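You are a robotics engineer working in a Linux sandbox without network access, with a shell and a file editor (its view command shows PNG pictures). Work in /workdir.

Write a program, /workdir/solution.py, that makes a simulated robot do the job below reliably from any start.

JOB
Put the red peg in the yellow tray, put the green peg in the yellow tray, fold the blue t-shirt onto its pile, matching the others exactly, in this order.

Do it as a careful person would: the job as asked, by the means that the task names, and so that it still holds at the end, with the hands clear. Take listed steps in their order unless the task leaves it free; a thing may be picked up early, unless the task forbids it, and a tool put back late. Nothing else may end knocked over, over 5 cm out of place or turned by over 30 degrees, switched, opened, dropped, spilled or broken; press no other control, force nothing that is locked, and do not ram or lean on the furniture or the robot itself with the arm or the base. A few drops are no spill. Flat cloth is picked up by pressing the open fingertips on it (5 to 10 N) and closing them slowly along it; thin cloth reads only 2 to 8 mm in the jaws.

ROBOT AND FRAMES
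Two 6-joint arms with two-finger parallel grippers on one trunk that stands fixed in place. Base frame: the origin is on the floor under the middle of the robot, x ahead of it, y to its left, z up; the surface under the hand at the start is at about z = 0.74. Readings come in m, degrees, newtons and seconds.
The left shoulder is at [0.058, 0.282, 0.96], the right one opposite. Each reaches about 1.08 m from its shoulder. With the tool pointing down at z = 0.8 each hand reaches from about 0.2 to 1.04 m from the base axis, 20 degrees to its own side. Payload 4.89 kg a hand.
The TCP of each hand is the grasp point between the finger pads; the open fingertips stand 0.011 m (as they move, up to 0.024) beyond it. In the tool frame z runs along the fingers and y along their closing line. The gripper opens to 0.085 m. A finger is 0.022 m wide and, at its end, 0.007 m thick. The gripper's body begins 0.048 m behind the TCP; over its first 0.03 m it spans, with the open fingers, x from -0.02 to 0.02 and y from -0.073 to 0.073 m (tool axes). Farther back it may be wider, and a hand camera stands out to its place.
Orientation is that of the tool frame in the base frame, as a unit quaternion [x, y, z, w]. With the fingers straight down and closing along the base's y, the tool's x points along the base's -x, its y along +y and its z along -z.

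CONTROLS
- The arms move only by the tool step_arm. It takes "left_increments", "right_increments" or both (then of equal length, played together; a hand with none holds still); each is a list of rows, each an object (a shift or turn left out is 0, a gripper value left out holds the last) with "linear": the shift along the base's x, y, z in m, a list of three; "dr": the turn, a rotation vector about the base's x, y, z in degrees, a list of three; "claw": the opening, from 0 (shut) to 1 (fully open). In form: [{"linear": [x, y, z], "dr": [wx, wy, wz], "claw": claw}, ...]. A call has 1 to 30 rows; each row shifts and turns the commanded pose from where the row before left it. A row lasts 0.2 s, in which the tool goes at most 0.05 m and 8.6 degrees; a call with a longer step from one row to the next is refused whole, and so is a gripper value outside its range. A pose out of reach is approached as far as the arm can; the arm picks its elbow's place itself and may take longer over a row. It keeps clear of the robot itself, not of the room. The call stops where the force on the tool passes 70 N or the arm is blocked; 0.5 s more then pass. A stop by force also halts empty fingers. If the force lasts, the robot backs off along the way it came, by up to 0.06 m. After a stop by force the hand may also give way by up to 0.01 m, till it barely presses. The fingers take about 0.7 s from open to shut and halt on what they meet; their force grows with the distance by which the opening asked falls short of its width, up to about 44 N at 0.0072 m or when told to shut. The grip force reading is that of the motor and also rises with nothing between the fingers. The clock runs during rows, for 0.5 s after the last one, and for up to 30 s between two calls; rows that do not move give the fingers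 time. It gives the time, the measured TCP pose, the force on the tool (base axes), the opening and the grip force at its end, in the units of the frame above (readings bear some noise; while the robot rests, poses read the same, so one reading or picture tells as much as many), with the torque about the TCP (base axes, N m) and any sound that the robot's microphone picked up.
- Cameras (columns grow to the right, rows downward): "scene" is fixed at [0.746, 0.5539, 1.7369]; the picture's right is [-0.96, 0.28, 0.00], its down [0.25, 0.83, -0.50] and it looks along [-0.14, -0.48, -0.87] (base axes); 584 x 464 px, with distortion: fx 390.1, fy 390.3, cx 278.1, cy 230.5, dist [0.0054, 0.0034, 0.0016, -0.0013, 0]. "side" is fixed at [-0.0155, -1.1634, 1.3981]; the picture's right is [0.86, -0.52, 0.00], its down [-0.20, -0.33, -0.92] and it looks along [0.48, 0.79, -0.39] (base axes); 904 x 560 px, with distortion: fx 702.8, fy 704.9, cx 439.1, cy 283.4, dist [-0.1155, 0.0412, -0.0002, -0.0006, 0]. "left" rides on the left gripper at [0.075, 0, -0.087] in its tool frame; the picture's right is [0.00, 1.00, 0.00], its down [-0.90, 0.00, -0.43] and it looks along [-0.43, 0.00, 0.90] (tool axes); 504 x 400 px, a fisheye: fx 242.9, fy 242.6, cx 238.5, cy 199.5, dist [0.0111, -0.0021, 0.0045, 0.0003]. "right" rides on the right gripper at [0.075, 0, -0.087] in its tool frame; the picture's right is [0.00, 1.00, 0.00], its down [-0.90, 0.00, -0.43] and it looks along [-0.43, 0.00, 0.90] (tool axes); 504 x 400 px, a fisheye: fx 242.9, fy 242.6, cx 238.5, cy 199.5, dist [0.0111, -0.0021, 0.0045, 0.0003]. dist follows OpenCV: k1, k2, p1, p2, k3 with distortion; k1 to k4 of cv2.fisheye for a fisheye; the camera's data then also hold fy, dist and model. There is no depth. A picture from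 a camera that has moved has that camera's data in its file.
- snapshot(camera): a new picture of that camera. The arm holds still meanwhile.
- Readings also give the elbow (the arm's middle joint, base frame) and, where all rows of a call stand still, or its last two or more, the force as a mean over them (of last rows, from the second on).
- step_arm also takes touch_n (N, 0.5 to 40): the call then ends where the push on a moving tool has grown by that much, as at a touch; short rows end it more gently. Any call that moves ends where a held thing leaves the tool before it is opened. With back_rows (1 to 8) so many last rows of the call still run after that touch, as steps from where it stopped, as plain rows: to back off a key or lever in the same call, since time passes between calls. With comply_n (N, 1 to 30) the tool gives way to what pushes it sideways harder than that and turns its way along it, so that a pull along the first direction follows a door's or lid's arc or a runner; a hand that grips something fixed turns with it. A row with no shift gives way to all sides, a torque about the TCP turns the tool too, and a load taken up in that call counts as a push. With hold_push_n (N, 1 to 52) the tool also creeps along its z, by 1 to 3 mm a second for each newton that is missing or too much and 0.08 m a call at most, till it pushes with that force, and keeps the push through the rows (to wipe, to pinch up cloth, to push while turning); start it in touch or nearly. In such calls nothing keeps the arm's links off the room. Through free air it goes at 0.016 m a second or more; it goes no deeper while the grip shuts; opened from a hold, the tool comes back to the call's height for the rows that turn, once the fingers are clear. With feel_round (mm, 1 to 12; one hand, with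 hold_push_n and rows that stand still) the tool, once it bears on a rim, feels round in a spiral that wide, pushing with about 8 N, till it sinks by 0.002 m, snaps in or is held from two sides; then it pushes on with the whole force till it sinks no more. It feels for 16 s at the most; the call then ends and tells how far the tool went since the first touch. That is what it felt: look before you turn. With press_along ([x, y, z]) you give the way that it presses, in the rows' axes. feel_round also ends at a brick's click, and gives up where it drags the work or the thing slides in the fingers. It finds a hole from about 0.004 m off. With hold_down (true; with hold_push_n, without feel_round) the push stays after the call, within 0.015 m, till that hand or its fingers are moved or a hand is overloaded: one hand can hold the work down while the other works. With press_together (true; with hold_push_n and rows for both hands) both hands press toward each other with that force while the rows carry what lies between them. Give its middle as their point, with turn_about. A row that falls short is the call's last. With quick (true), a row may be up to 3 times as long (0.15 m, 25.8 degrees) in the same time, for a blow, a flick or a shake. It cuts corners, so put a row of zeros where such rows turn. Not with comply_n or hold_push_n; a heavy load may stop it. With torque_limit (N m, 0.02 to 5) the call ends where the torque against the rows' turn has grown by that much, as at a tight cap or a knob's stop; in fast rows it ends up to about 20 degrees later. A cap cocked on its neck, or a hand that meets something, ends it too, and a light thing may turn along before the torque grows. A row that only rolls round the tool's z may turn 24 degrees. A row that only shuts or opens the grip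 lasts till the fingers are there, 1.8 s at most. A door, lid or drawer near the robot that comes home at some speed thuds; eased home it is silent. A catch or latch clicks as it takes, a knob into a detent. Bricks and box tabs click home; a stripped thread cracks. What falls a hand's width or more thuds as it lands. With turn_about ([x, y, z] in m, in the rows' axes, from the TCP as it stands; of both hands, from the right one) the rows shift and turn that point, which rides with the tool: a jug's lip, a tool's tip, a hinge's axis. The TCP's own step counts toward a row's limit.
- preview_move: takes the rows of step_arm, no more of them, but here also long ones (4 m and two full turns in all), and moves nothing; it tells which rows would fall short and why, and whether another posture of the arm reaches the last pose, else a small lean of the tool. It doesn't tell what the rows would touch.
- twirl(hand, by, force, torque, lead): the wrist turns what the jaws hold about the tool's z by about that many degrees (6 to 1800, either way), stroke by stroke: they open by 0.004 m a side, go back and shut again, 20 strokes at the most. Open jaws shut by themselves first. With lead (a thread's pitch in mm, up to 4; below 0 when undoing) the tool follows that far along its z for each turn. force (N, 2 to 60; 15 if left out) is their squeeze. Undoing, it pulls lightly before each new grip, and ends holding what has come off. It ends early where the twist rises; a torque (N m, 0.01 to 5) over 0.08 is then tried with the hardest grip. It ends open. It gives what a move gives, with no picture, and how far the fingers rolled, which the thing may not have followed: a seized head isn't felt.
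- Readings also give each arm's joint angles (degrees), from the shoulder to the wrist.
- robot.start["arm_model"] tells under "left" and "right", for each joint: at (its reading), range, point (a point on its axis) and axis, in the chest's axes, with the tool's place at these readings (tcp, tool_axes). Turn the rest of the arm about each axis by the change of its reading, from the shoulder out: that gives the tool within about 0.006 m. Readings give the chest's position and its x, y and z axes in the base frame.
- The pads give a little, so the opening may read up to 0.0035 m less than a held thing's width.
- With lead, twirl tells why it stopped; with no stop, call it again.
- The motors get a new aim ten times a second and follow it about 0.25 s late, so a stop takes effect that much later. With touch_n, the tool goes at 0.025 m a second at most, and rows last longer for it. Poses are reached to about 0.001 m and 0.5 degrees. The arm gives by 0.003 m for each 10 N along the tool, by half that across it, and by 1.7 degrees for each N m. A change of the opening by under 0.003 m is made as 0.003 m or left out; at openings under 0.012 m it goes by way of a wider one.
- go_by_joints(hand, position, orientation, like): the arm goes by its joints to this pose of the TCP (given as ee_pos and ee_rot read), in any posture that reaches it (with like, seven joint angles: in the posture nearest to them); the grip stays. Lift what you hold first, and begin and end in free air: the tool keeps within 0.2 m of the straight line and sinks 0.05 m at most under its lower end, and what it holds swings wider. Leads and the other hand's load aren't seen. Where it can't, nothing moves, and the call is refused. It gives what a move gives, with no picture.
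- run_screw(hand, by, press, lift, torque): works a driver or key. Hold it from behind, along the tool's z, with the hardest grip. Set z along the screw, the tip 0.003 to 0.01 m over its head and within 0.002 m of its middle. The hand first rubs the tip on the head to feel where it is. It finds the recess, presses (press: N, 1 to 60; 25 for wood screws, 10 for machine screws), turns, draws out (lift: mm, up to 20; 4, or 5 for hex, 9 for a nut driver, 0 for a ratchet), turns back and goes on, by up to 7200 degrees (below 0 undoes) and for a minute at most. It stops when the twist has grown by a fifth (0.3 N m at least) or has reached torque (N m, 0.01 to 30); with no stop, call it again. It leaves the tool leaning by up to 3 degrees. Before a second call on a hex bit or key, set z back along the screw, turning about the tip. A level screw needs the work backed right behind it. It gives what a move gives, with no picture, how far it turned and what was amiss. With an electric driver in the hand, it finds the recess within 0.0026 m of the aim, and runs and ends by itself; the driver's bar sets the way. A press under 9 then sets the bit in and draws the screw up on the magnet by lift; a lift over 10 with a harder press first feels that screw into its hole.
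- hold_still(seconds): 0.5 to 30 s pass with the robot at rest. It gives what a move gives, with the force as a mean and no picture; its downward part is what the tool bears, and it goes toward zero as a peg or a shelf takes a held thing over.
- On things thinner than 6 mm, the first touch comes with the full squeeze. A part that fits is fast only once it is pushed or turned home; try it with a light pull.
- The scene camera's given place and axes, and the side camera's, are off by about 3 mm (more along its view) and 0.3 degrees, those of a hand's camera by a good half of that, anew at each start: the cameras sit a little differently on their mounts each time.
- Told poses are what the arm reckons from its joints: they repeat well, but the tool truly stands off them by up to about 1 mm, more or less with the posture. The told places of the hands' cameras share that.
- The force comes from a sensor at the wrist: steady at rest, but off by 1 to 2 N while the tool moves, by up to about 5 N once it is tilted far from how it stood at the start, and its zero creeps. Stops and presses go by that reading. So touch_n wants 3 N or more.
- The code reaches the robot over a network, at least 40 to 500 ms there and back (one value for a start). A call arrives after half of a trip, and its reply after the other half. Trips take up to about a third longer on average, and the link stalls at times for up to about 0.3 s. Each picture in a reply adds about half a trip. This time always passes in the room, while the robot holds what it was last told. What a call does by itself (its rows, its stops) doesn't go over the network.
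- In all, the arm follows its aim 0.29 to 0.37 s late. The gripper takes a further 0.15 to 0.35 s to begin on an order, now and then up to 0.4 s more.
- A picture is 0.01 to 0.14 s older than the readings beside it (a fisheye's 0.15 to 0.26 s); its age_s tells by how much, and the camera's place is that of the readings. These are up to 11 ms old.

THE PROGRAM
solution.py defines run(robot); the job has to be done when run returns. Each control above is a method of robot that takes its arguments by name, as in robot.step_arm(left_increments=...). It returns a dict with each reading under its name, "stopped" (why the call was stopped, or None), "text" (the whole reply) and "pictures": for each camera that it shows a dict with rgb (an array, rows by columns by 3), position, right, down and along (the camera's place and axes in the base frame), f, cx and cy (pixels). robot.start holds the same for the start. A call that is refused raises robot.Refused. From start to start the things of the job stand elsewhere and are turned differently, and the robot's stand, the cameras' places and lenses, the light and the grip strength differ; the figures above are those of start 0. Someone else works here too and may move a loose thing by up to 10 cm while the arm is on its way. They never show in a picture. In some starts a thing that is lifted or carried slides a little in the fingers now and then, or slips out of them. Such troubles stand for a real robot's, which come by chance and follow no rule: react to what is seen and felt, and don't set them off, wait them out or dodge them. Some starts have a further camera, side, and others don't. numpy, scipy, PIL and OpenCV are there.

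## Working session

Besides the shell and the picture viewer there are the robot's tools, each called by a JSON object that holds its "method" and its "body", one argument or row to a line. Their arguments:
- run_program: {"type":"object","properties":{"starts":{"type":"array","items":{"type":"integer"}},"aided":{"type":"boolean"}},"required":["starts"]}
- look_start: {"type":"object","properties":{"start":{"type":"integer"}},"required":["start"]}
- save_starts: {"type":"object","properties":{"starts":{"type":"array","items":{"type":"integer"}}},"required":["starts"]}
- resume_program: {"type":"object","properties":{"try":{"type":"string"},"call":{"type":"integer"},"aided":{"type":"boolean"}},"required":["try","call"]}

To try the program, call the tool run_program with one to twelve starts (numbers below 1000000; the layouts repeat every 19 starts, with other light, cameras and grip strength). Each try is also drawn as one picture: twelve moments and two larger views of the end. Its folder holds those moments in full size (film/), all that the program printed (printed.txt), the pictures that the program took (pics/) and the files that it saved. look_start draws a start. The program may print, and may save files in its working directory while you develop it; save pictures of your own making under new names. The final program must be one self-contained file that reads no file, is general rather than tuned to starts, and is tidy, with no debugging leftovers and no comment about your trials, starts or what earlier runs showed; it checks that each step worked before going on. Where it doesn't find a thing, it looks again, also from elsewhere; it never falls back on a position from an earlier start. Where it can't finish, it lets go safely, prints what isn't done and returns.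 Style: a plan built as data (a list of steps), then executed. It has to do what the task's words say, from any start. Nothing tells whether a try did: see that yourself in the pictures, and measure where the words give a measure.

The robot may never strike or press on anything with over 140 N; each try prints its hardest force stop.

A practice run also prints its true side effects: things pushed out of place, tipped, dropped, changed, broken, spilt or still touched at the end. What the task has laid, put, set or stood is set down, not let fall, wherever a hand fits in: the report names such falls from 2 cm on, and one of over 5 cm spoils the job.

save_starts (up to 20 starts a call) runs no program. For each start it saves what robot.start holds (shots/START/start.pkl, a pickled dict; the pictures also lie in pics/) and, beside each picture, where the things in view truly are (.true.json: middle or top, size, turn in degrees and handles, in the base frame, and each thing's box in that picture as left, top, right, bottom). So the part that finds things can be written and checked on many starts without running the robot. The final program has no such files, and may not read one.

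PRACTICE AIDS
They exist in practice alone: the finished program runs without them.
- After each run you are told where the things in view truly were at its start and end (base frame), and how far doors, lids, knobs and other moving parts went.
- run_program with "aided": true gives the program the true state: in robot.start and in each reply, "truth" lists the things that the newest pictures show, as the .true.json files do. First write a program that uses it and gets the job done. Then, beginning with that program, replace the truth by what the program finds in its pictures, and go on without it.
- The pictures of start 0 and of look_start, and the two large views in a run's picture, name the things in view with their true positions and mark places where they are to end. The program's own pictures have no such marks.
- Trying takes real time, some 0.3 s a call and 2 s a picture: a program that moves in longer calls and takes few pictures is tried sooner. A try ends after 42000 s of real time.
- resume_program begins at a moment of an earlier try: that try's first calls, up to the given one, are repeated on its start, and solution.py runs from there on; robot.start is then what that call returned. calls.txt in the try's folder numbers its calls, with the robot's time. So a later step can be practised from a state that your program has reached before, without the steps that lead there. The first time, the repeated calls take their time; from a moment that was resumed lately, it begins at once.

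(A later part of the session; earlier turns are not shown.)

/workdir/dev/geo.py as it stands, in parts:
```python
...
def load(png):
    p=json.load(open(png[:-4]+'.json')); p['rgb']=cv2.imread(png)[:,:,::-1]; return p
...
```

View /tmp/a.png

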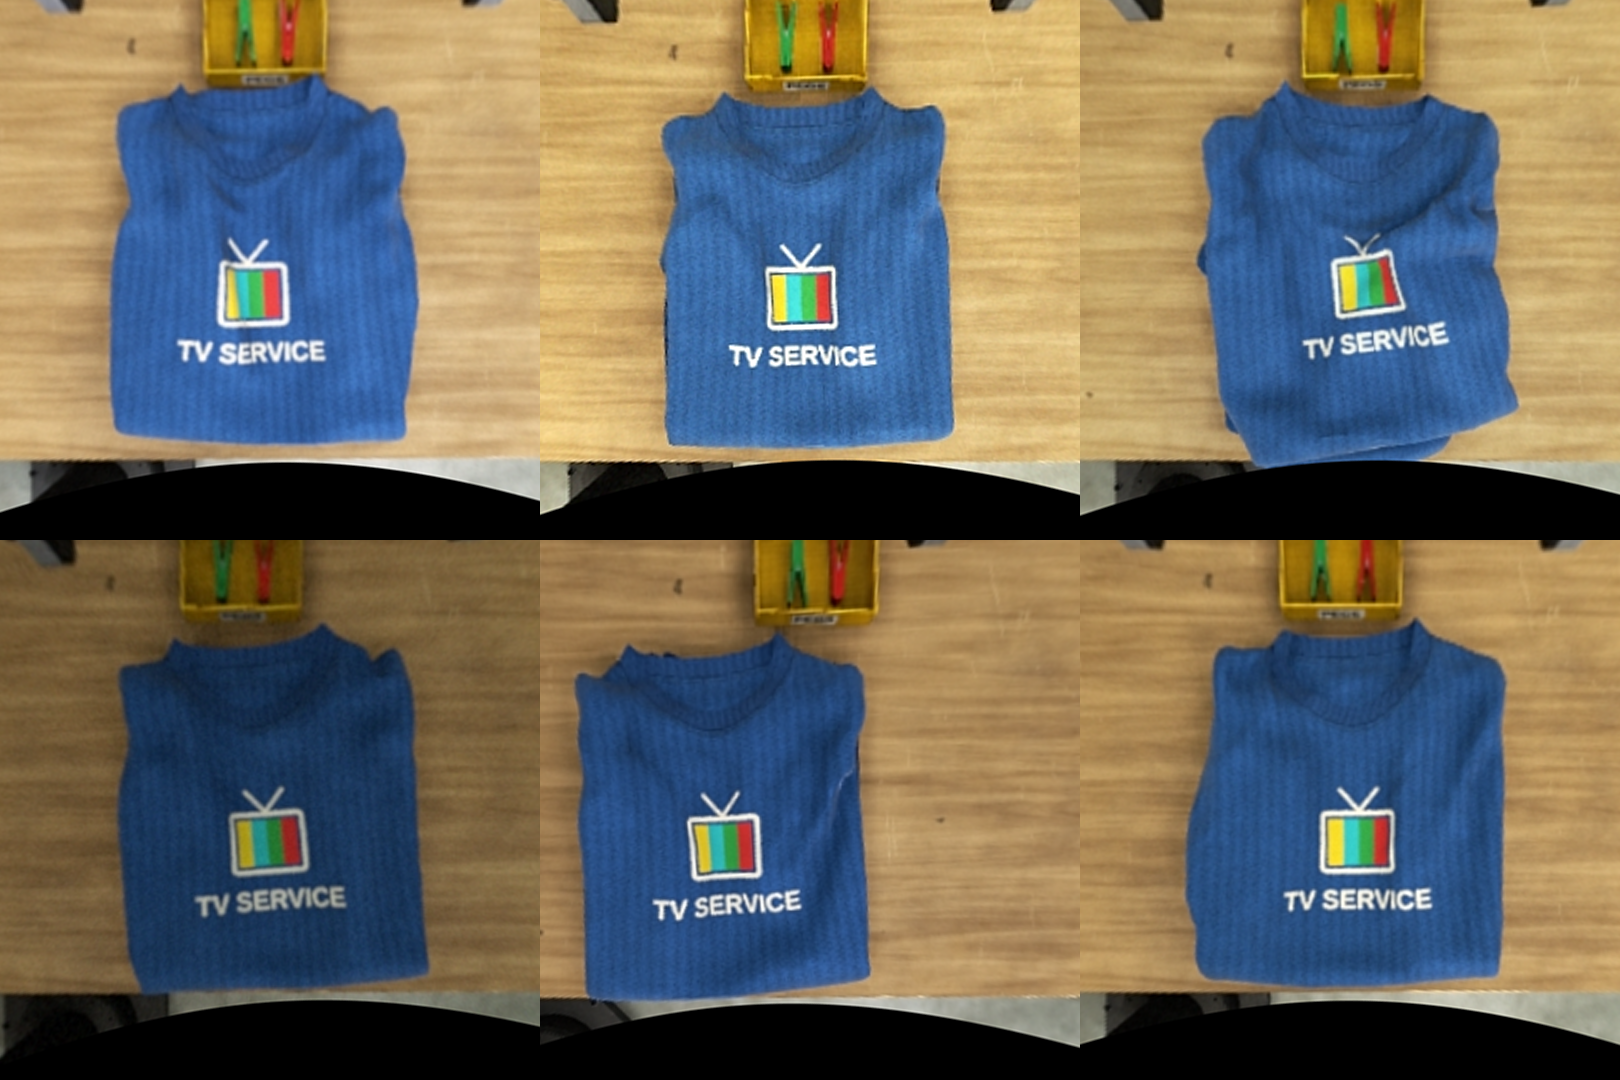

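View /tmp/b.png

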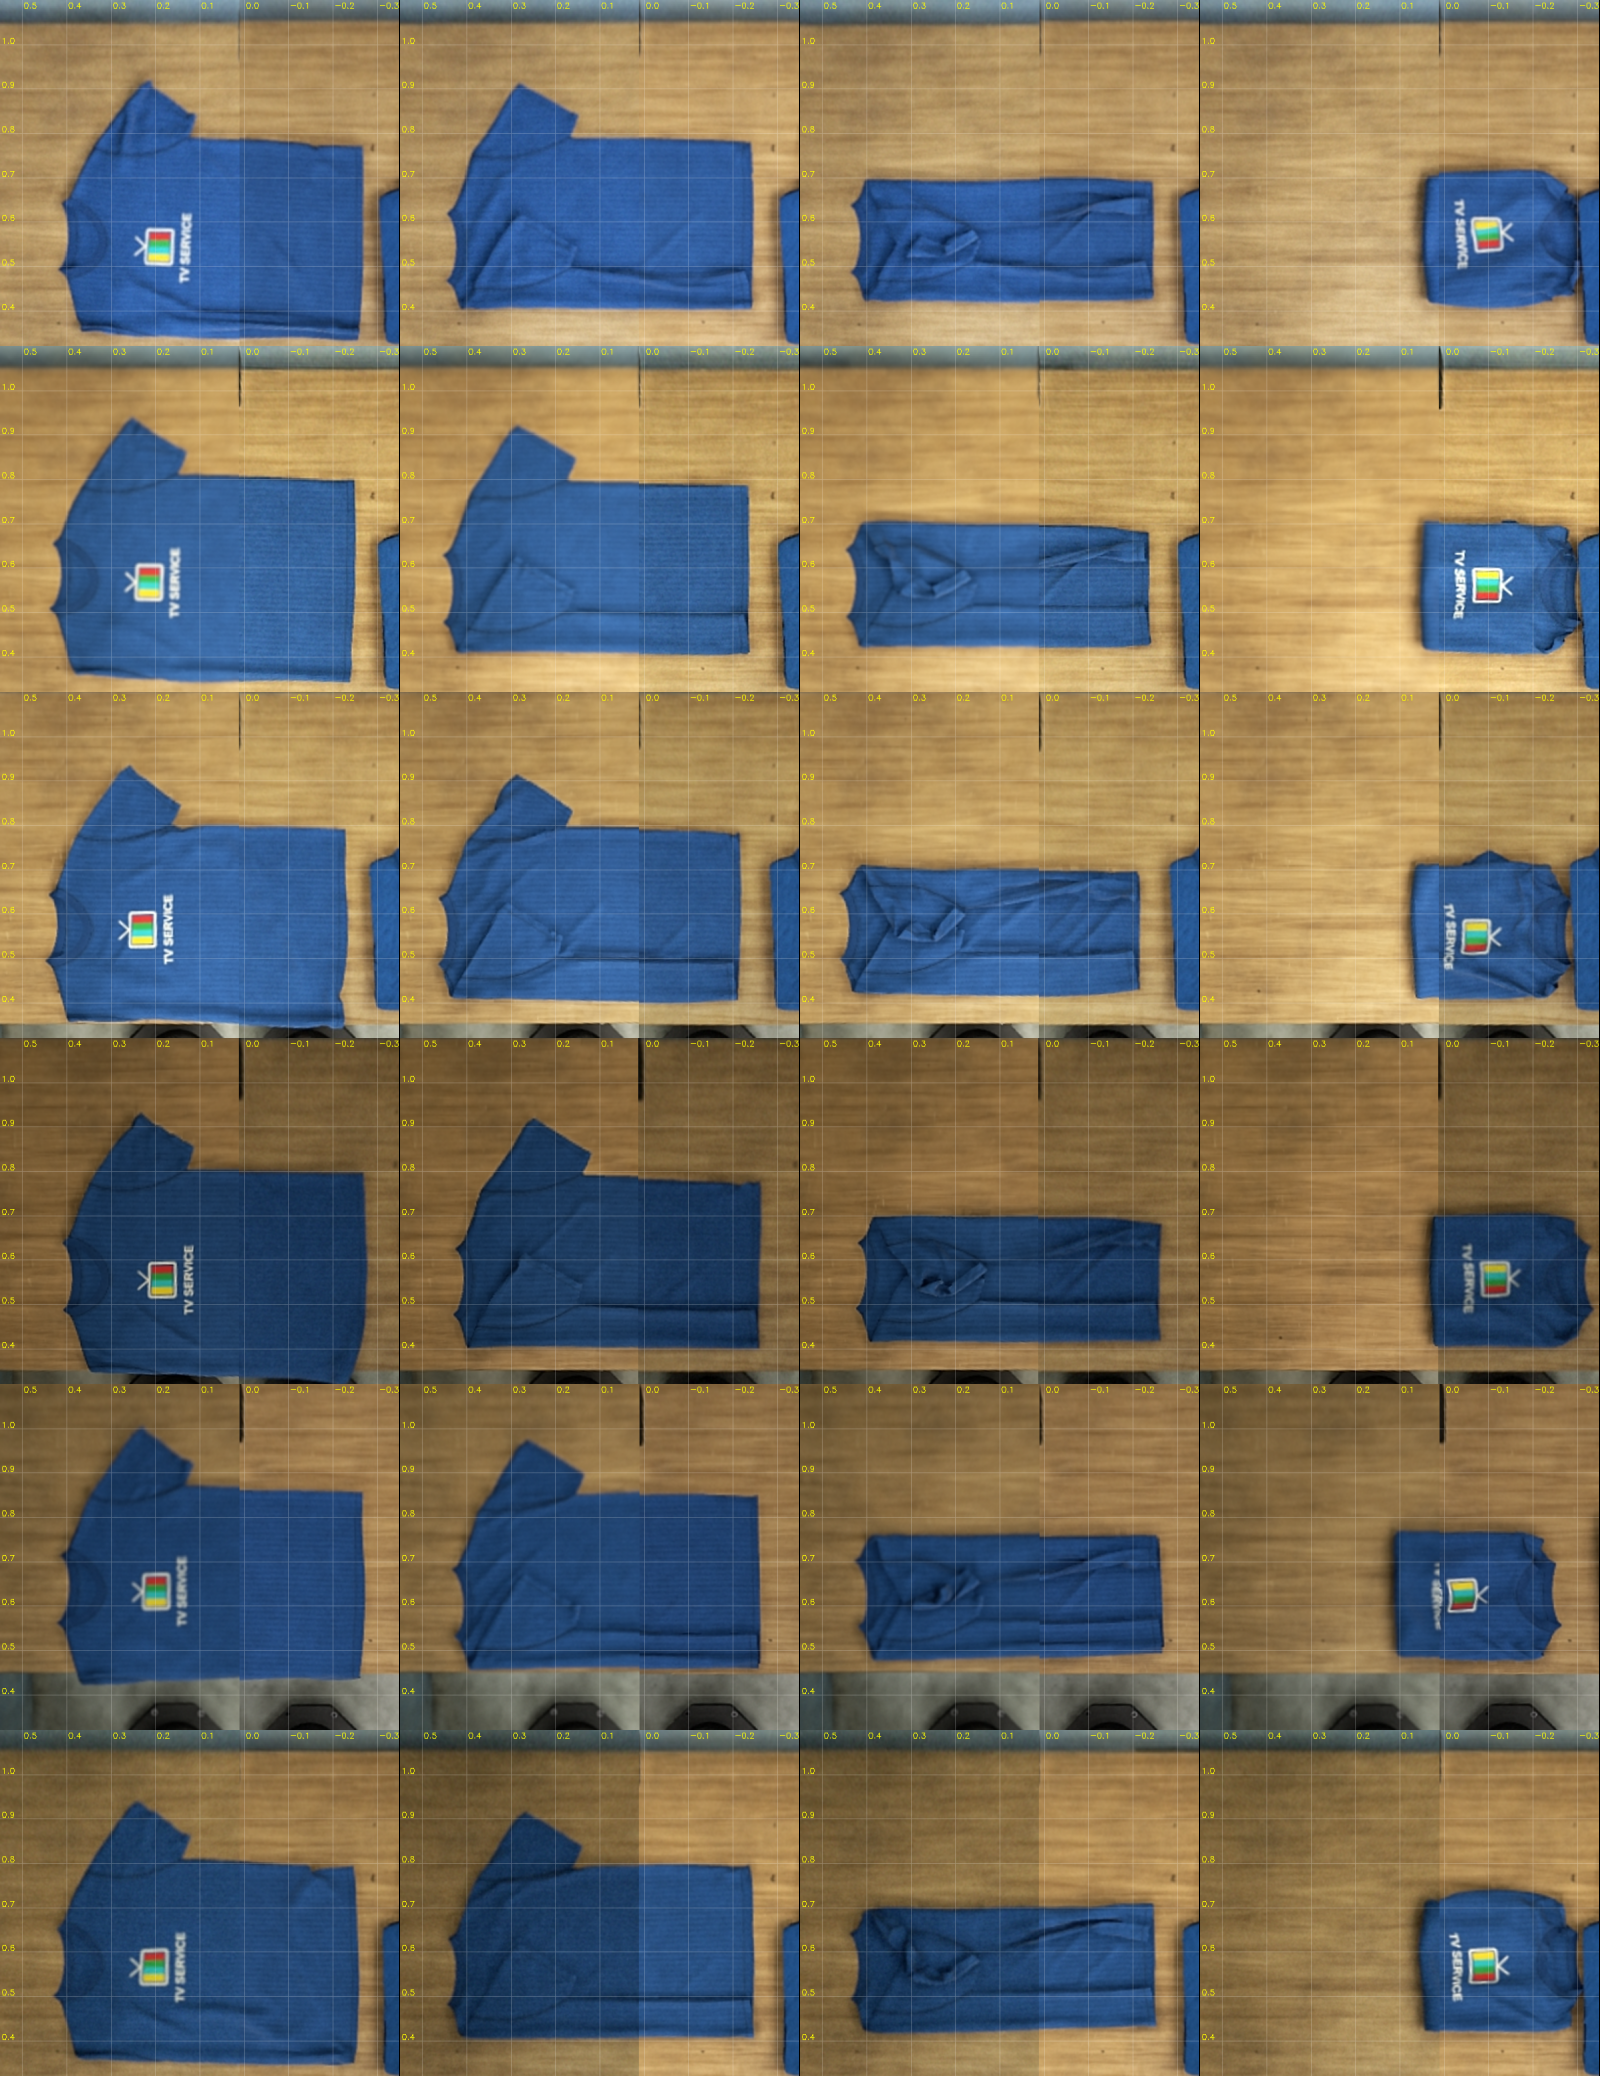

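```bash
cd /workdir; for s in 0 17 10 9 14 12; do echo == $s; grep '     T ' runs/018_start$s/log.txt | tail -1 | cut -c1-500; python3 - <<P
import json
for t in json.load(open('/workdir/shots/$s/pics/000_scene.true.json'))['things']:
    if 'folded' in t['name']: print(t)
P
done; cat tmp/cl.py; python3 tmp/cl.py 018 0 17 10 9 14 12 | cut -c1-220 | head -90
```

```text
== 0
     T [[0.622, -0.376, 0.801], [0.61, -0.485, 0.793], [0.572, -0.506, 0.789], [0.559, -0.347, 0.788]] [0.699, -0.422, 0.781] 0.3 0.825 [[0.673, -0.293, 0.793], [0.35, -0.292, 0.79], [0.347, -0.577, 0.802], [0.665, -0.575, 0.785]] 
{'name': 'folded blue t-shirt', 'centre': [0.514, -0.444, 0.769], 'size': [0.286, 0.372, 0.02], 'yaw': -88.0, 'tilt': 0, 'foot_top_z': [0.76, 0.779], 'box': [206, 75, 322, 149]}
{'name': 'folded blue t-shirt', 'centre': [0.532, -0.449, 0.749], 'size': [0.286, 0.372, 0.02], 'yaw': -91.0, 'tilt': 0, 'foot_top_z': [0.736, 0.762], 'box': [205, 110, 319, 151]}
== 17
     T [[0.615, -0.334, 0.806], [0.629, -0.471, 0.788], [0.561, -0.556, 0.792], [0.557, -0.298, 0.783]] [0.689, -0.432, 0.781] 0.29 0.822 [[0.664, -0.294, 0.791], [0.338, -0.301, 0.789], [0.351, -0.588, 0.789], [0.677, -0.572, 0.805]] 
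{'name': 'folded blue t-shirt', 'centre': [0.52, -0.443, 0.769], 'size': [0.286, 0.372, 0.02], 'yaw': -88.0, 'tilt': 0, 'foot_top_z': [0.76, 0.779], 'box': [66, 253, 287, 427]}
{'name': 'folded blue t-shirt', 'centre': [0.537, -0.448, 0.749], 'size': [0.286, 0.372, 0.02], 'yaw': -90.0, 'tilt': 0, 'foot_top_z': [0.736, 0.762], 'box': [71, 313, 288, 438]}
== 10
     T [[0.401, -0.424, 0.781], [0.642, -0.517, 0.78], [0.636, -0.544, 0.802], [0.578, -0.282, 0.789]] [0.739, -0.429, 0.781] 0.31 0.833 [[0.703, -0.28, 0.794], [0.366, -0.343, 0.798], [0.428, -0.596, 0.8], [0.713, -0.573, 0.794]] 
{'name': 'folded blue t-shirt', 'centre': [0.57, -0.424, 0.769], 'size': [0.286, 0.372, 0.02], 'yaw': -88.0, 'tilt': 0, 'foot_top_z': [0.76, 0.779], 'box': [88, 263, 285, 428]}
{'name': 'folded blue t-shirt', 'centre': [0.588, -0.43, 0.749], 'size': [0.286, 0.372, 0.02], 'yaw': -91.0, 'tilt': 0, 'foot_top_z': [0.736, 0.762], 'box': [93, 318, 286, 437]}
== 9
     T [[0.664, -0.42, 0.794], [0.659, -0.565, 0.792], [0.637, -0.605, 0.789], [0.565, -0.387, 0.787]] [0.728, -0.501, 0.781] 0.3 0.818 [[0.698, -0.368, 0.793], [0.373, -0.392, 0.801], [0.388, -0.681, 0.792], [0.717, -0.652, 0.794]] 
{'name': 'folded blue t-shirt', 'centre': [0.56, -0.519, 0.769], 'size': [0.286, 0.372, 0.02], 'yaw': -87.0, 'tilt': 0, 'foot_top_z': [0.76, 0.779], 'box': [109, 62, 256, 151]}
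{'name': 'folded blue t-shirt', 'centre': [0.577, -0.522, 0.749], 'size': [0.286, 0.372, 0.02], 'yaw': -89.0, 'tilt': 0, 'foot_top_z': [0.736, 0.762], 'box': [108, 105, 253, 156]}
== 14
     T [[0.748, -0.516, 0.793], [0.773, -0.613, 0.786], [0.736, -0.641, 0.788], [0.649, -0.437, 0.8]] [0.824, -0.547, 0.781] 0.29 0.827 [[0.802, -0.422, 0.797], [0.473, -0.429, 0.79], [0.492, -0.713, 0.789], [0.804, -0.705, 0.794]] 
{'name': 'folded blue t-shirt', 'centre': [0.664, -0.576, 0.769], 'size': [0.286, 0.372, 0.02], 'yaw': -88.0, 'tilt': 0, 'foot_top_z': [0.76, 0.779], 'box': [64, 253, 246, 419]}
{'name': 'folded blue t-shirt', 'centre': [0.682, -0.582, 0.749], 'size': [0.286, 0.372, 0.02], 'yaw': -91.0, 'tilt': 0, 'foot_top_z': [0.736, 0.762], 'box': [90, 319, 248, 425]}
== 12
     T [[0.618, -0.374, 0.792], [0.63, -0.512, 0.785], [0.565, -0.578, 0.789], [0.548, -0.37, 0.793]] [0.686, -0.443, 0.781] 0.31 0.82 [[0.661, -0.319, 0.798], [0.337, -0.308, 0.788], [0.34, -0.597, 0.802], [0.657, -0.605, 0.78]] 
{'name': 'folded blue t-shirt', 'centre': [0.508, -0.448, 0.769], 'size': [0.286, 0.372, 0.02], 'yaw': -90.0, 'tilt': 0, 'foot_top_z': [0.76, 0.779], 'box': [108, 89, 251, 171]}
{'name': 'folded blue t-shirt', 'centre': [0.525, -0.456, 0.749], 'size': [0.286, 0.372, 0.02], 'yaw': -93.0, 'tilt': 0, 'foot_top_z': [0.736, 0.762], 'box': [108, 134, 248, 176]}
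import re,glob,sys,json
for s in sys.argv[2:]:
    f=f'runs/{sys.argv[1]}_start{s}/log.txt'
    prev=None; out=[]; wall=0; last=None
    print('==',s)
    for l in open(f):
        m=re.match(r'(\d+) \[(.*?)\] t=([\d.]+) rows=(\d+) wall=(\d+) stop=(.*?) \| l (\[.*?\]) F (\[.*?\]) w (\S+) ff (\S+) \| r (\[.*?\]) F (\[.*?\]) w (\S+) ff (\S+)',l)
        if l.startswith('STAGE') and out: print('  ',' | '.join(out)); out=[]
        if not m: continue
        t=float(m[3]); wall+=int(m[5]); FL,FR=json.loads(m[8]),json.loads(m[12])
        if m[2].startswith('take_cloth'):
            out.append(f"[{last[0]:.0f},{last[1]:.0f}] {t-prev:.1f}s/{m[4]} L{FL[2]:.0f},{float(m[9])*1e3:.1f},{float(m[10]):.0f} R{FR[2]:.0f},{float(m[13])*1e3:.1f},{float(m[14]):.0f}")
        if m[2].startswith('pull_taut'):
            out.append(f"T{t-prev:.1f}s L{FL[0]:.1f},{FL[1]:.1f} R{FR[0]:.1f},{FR[1]:.1f}"+('' if m[6]=='None' else '*'))
        elif m[6]!='None' and 'as much as was asked' not in m[6]: out.append(m[2]+' '+m[6][:90])
        prev=t; last=FL[2],FR[2]
    print('  ',' | '.join(out),'wall',wall)
== 0
   [9,8] 7.5s/5 L7,4.4,44 R7,4.4,9 | [7,7] 7.2s/5 L7,4.0,43 R5,2.8,9 | [7,5] 4.0s/5 L7,4.0,44 R4,3.2,44 | [0,7] 8.0s/5 L0,4.0,44 R7,5.6,9 | [0,7] 3.7s/5 L0,4.0,44 R8,4.0,44 | T1.4s L2.0,-0.2 R0.0,2.2 | T4.4s L1.6,-3.1 R0
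   [6,3] 11.4s/5 L7,4.4,28 R6,4.0,10 | [7,6] 3.0s/5 L7,4.4,27 R5,4.0,44 | T1.4s L0.9,0.0 R0.1,2.1 | T4.2s L0.9,-2.8 R0.9,4.4* | T1.2s L0.8,-2.5 R0.7,4.2
   [6,6] 11.6s/5 L6,4.4,7 R7,3.6,44 | [6,7] 7.2s/5 L6,4.4,14 R7,3.6,44
   [8,5] 7.0s/5 L7,6.0,6 R6,5.6,9 | [7,6] 4.8s/5 L7,5.2,28 R5,4.0,44
   [8,7] 3.3s/7 L6,8.4,32 R8,7.2,34
    wall 9397
== 17
   [4,4] 9.0s/7 L1,3.5,8 R0,3.5,44 | [1,0] 7.6s/5 L6,2.7,16 R1,3.1,45 | [2,3] 8.3s/7 L2,2.7,16 R0,3.9,11 | T1.8s L-1.5,-1.5 R-0.5,0.6 | T4.6s L-0.9,-3.0 R0.1,2.0* | T1.6s L-1.4,-3.0 R0.2,1.9
   [3,2] 9.0s/7 L1,3.5,12 R0,3.5,45 | T1.7s L-0.6,-0.8 R-0.6,0.9 | T4.5s L-0.4,-3.4 R0.4,3.5* | T1.6s L-0.8,-3.3 R0.4,3.6
   [5,3] 8.2s/7 L1,3.5,10 R-0,2.7,9 | [1,-0] 7.8s/5 L7,3.5,11 R4,3.1,44
   [5,3] 8.0s/7 L2,5.9,19 R1,4.7,44 | T2.5s L0.8,-0.2 R0.5,0.4 | T2.2s L0.2,-0.2 R1.5,0.1 | T1.6s L0.2,-0.2 R1.6,0.0
   [6,3] 4.7s/9 L4,10.1,43 R5,7.0,39 | T2.6s L-0.5,-0.6 R0.9,0.4 | T2.4s L-2.8,-0.3 R3.2,0.9* | T1.5s L-2.6,0.2 R3.2,0.9
    wall 9149
== 10
   [6,8] 7.8s/5 L4,3.2,27 R7,6.4,5 | [4,7] 7.3s/5 L5,3.2,27 R5,2.8,6 | [5,5] 7.2s/5 L4,3.2,27 R6,2.4,9 | [-1,7] 7.7s/5 L-1,3.2,27 R8,8.0,6 | [-1,8] 4.0s/5 L-1,3.2,27 R5,4.3,29 | T1.4s L1.1,-0.1 R3.1,-0.4 | T2.5s L1.4,-1.
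   [4,3] 7.7s/5 L6,7.6,6 R5,6.9,4 | [6,5] 4.6s/5 L6,4.1,29 R4,3.6,29 | T1.4s L0.7,0.3 R2.5,1.1 | T4.3s L0.9,-1.8 R3.3,2.2* | T1.2s L0.9,-1.9 R2.9,2.3
   [4,7] 7.8s/5 L5,3.6,29 R8,4.3,10 | [5,8] 7.2s/5 L5,3.6,29 R8,5.2,5 | [5,8] 7.2s/5 L6,3.6,29 R9,4.3,8
   [6,9] 2.3s/5 L8,4.8,19 R7,5.2,20 | T1.6s L-1.2,0.8 R2.4,1.8 | T1.8s L-0.9,0.5 R2.8,0.1 | T1.2s L-1.2,0.5 R3.5,0.2
   [6,7] 3.1s/7 L6,7.6,24 R8,9.2,27 | T1.6s L-0.1,-0.1 R0.9,0.0 | T2.0s L-2.9,0.4 R2.5,0.3* | T1.1s L-2.4,0.4 R2.8,0.1
    wall 8754
== 9
   [4,5] 7.8s/5 L7,7.3,3 R7,6.4,4 | [7,7] 4.3s/5 L7,3.1,21 R7,4.5,21 | [-0,7] 8.0s/5 L-0,3.1,21 R9,7.6,5 | [-0,9] 3.8s/5 L-0,3.1,21 R8,6.7,14 | T1.6s L-0.2,-1.5 R-1.0,2.6 | T2.3s L0.0,-2.9 R-1.2,4.0* | T1.4s L-0.1,-3.0 R
   [5,4] 7.8s/5 L7,6.7,3 R7,6.7,4 | [7,7] 4.6s/5 L7,3.9,21 R6,3.9,21 | T1.5s L0.0,-0.9 R-1.0,1.7 | T3.8s L-0.2,-2.8 R-0.9,4.3 | T1.3s L0.0,-2.7 R-0.8,3.9
   [3,2] 7.9s/5 L6,6.4,2 R7,5.6,3 | [6,7] 4.1s/5 L5,3.1,21 R7,3.6,20
   [2,1] 7.2s/5 L7,6.4,3 R5,5.6,4 | [7,5] 4.1s/5 L9,4.5,20 R5,3.9,21 | T2.1s L0.3,1.1 R-0.5,2.3 | T1.9s L-0.1,1.0 R0.1,1.6 | T1.3s L0.2,1.3 R0.1,1.5
   [5,3] 3.7s/7 L4,8.4,17 R9,7.6,20 | T2.2s L-1.0,1.0 R0.1,0.1 | T2.4s L-3.1,0.9 R2.4,0.3* | T1.3s L-2.9,0.8 R2.1,0.3
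    wall 8485
== 14
   [6,7] 7.5s/5 L6,7.5,4 R9,7.3,4 | [6,9] 3.9s/5 L6,4.7,20 R7,0.0,17 | [6,7] 7.1s/5 L6,4.7,21 R7,2.5,8 | [-1,7] 7.6s/5 L-1,4.5,21 R9,6.5,5 | [-1,9] 5.0s/5 L-1,4.5,21 R6,4.0,21 | T1.3s L0.1,-1.7 R0.8,1.9 | T2.7s L0.1,-3.7
   [6,5] 7.7s/5 L7,6.0,4 R8,7.3,18 | [7,8] 3.4s/5 L6,4.0,21 R8,7.3,18 | T1.3s L-0.2,-1.1 R0.7,1.6 | T3.6s L0.0,-2.9 R0.9,3.8 | T1.1s L0.0,-3.0 R1.1,3.8
   [5,9] 7.6s/5 L7,6.7,3 R8,7.5,4 | [7,8] 4.0s/5 L5,4.0,21 R9,4.7,21
   [7,6] 7.3s/7 L8,6.0,17 R7,6.7,6 | [8,7] 4.1s/5 L8,6.0,17 R7,4.5,21
   [8,9] 2.5s/7 L8,10.0,20 R8,8.5,21 | T1.4s L-0.8,-0.3 R1.1,-0.1 | T1.7s L-2.0,0.0 R2.7,0.7* | T1.1s L-2.5,0.0 R2.5,0.9
    wall 9076
== 12
   [8,6] 7.9s/7 L1,4.0,9 R1,4.0,8 | [1,1] 7.1s/5 L7,3.6,11 R8,4.7,9 | [7,8] 7.1s/5 L7,3.6,11 R7,2.9,9 | [-1,9] 7.8s/7 L-1,3.6,11 R4,4.3,9 | [-1,4] 4.1s/5 L-1,3.6,11 R8,3.6,28 | T1.3s L-1.0,-0.7 R1.8,5.0 | T2.5s L-0.5,-2.
   [4,3] 8.1s/7 L1,4.3,6 R0,4.0,10 | [1,0] 2.9s/5 L6,3.6,28 R0,4.0,11 | T1.4s L-0.9,-0.6 R2.2,5.1 | T3.9s L-0.6,-2.7 R2.6,7.3 | T1.2s L-0.8,-2.5 R2.5,7.0
   [4,5] 8.7s/7 L0,4.0,8 R1,4.3,8 | [0,1] 4.5s/5 L5,3.6,28 R6,4.0,28
   [4,4] 7.8s/7 L2,4.7,9 R1,3.6,28 | [2,1] 2.7s/5 L7,4.3,28 R2,3.6,28 | T1.7s L-0.1,-0.3 R1.6,4.2 | T1.8s L-0.4,0.0 R2.8,4.7 | T1.1s L-0.7,-0.4 R2.9,4.8
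   [7,3] 3.9s/7 L6,8.6,28 R3,7.6,18 | T1.6s L-0.6,-0.2 R1.9,1.2 | T2.1s L-3.5,-0.1 R4.2,0.8* | T1.2s L-3.1,-0.2 R4.2,0.8
    wall 8647
```

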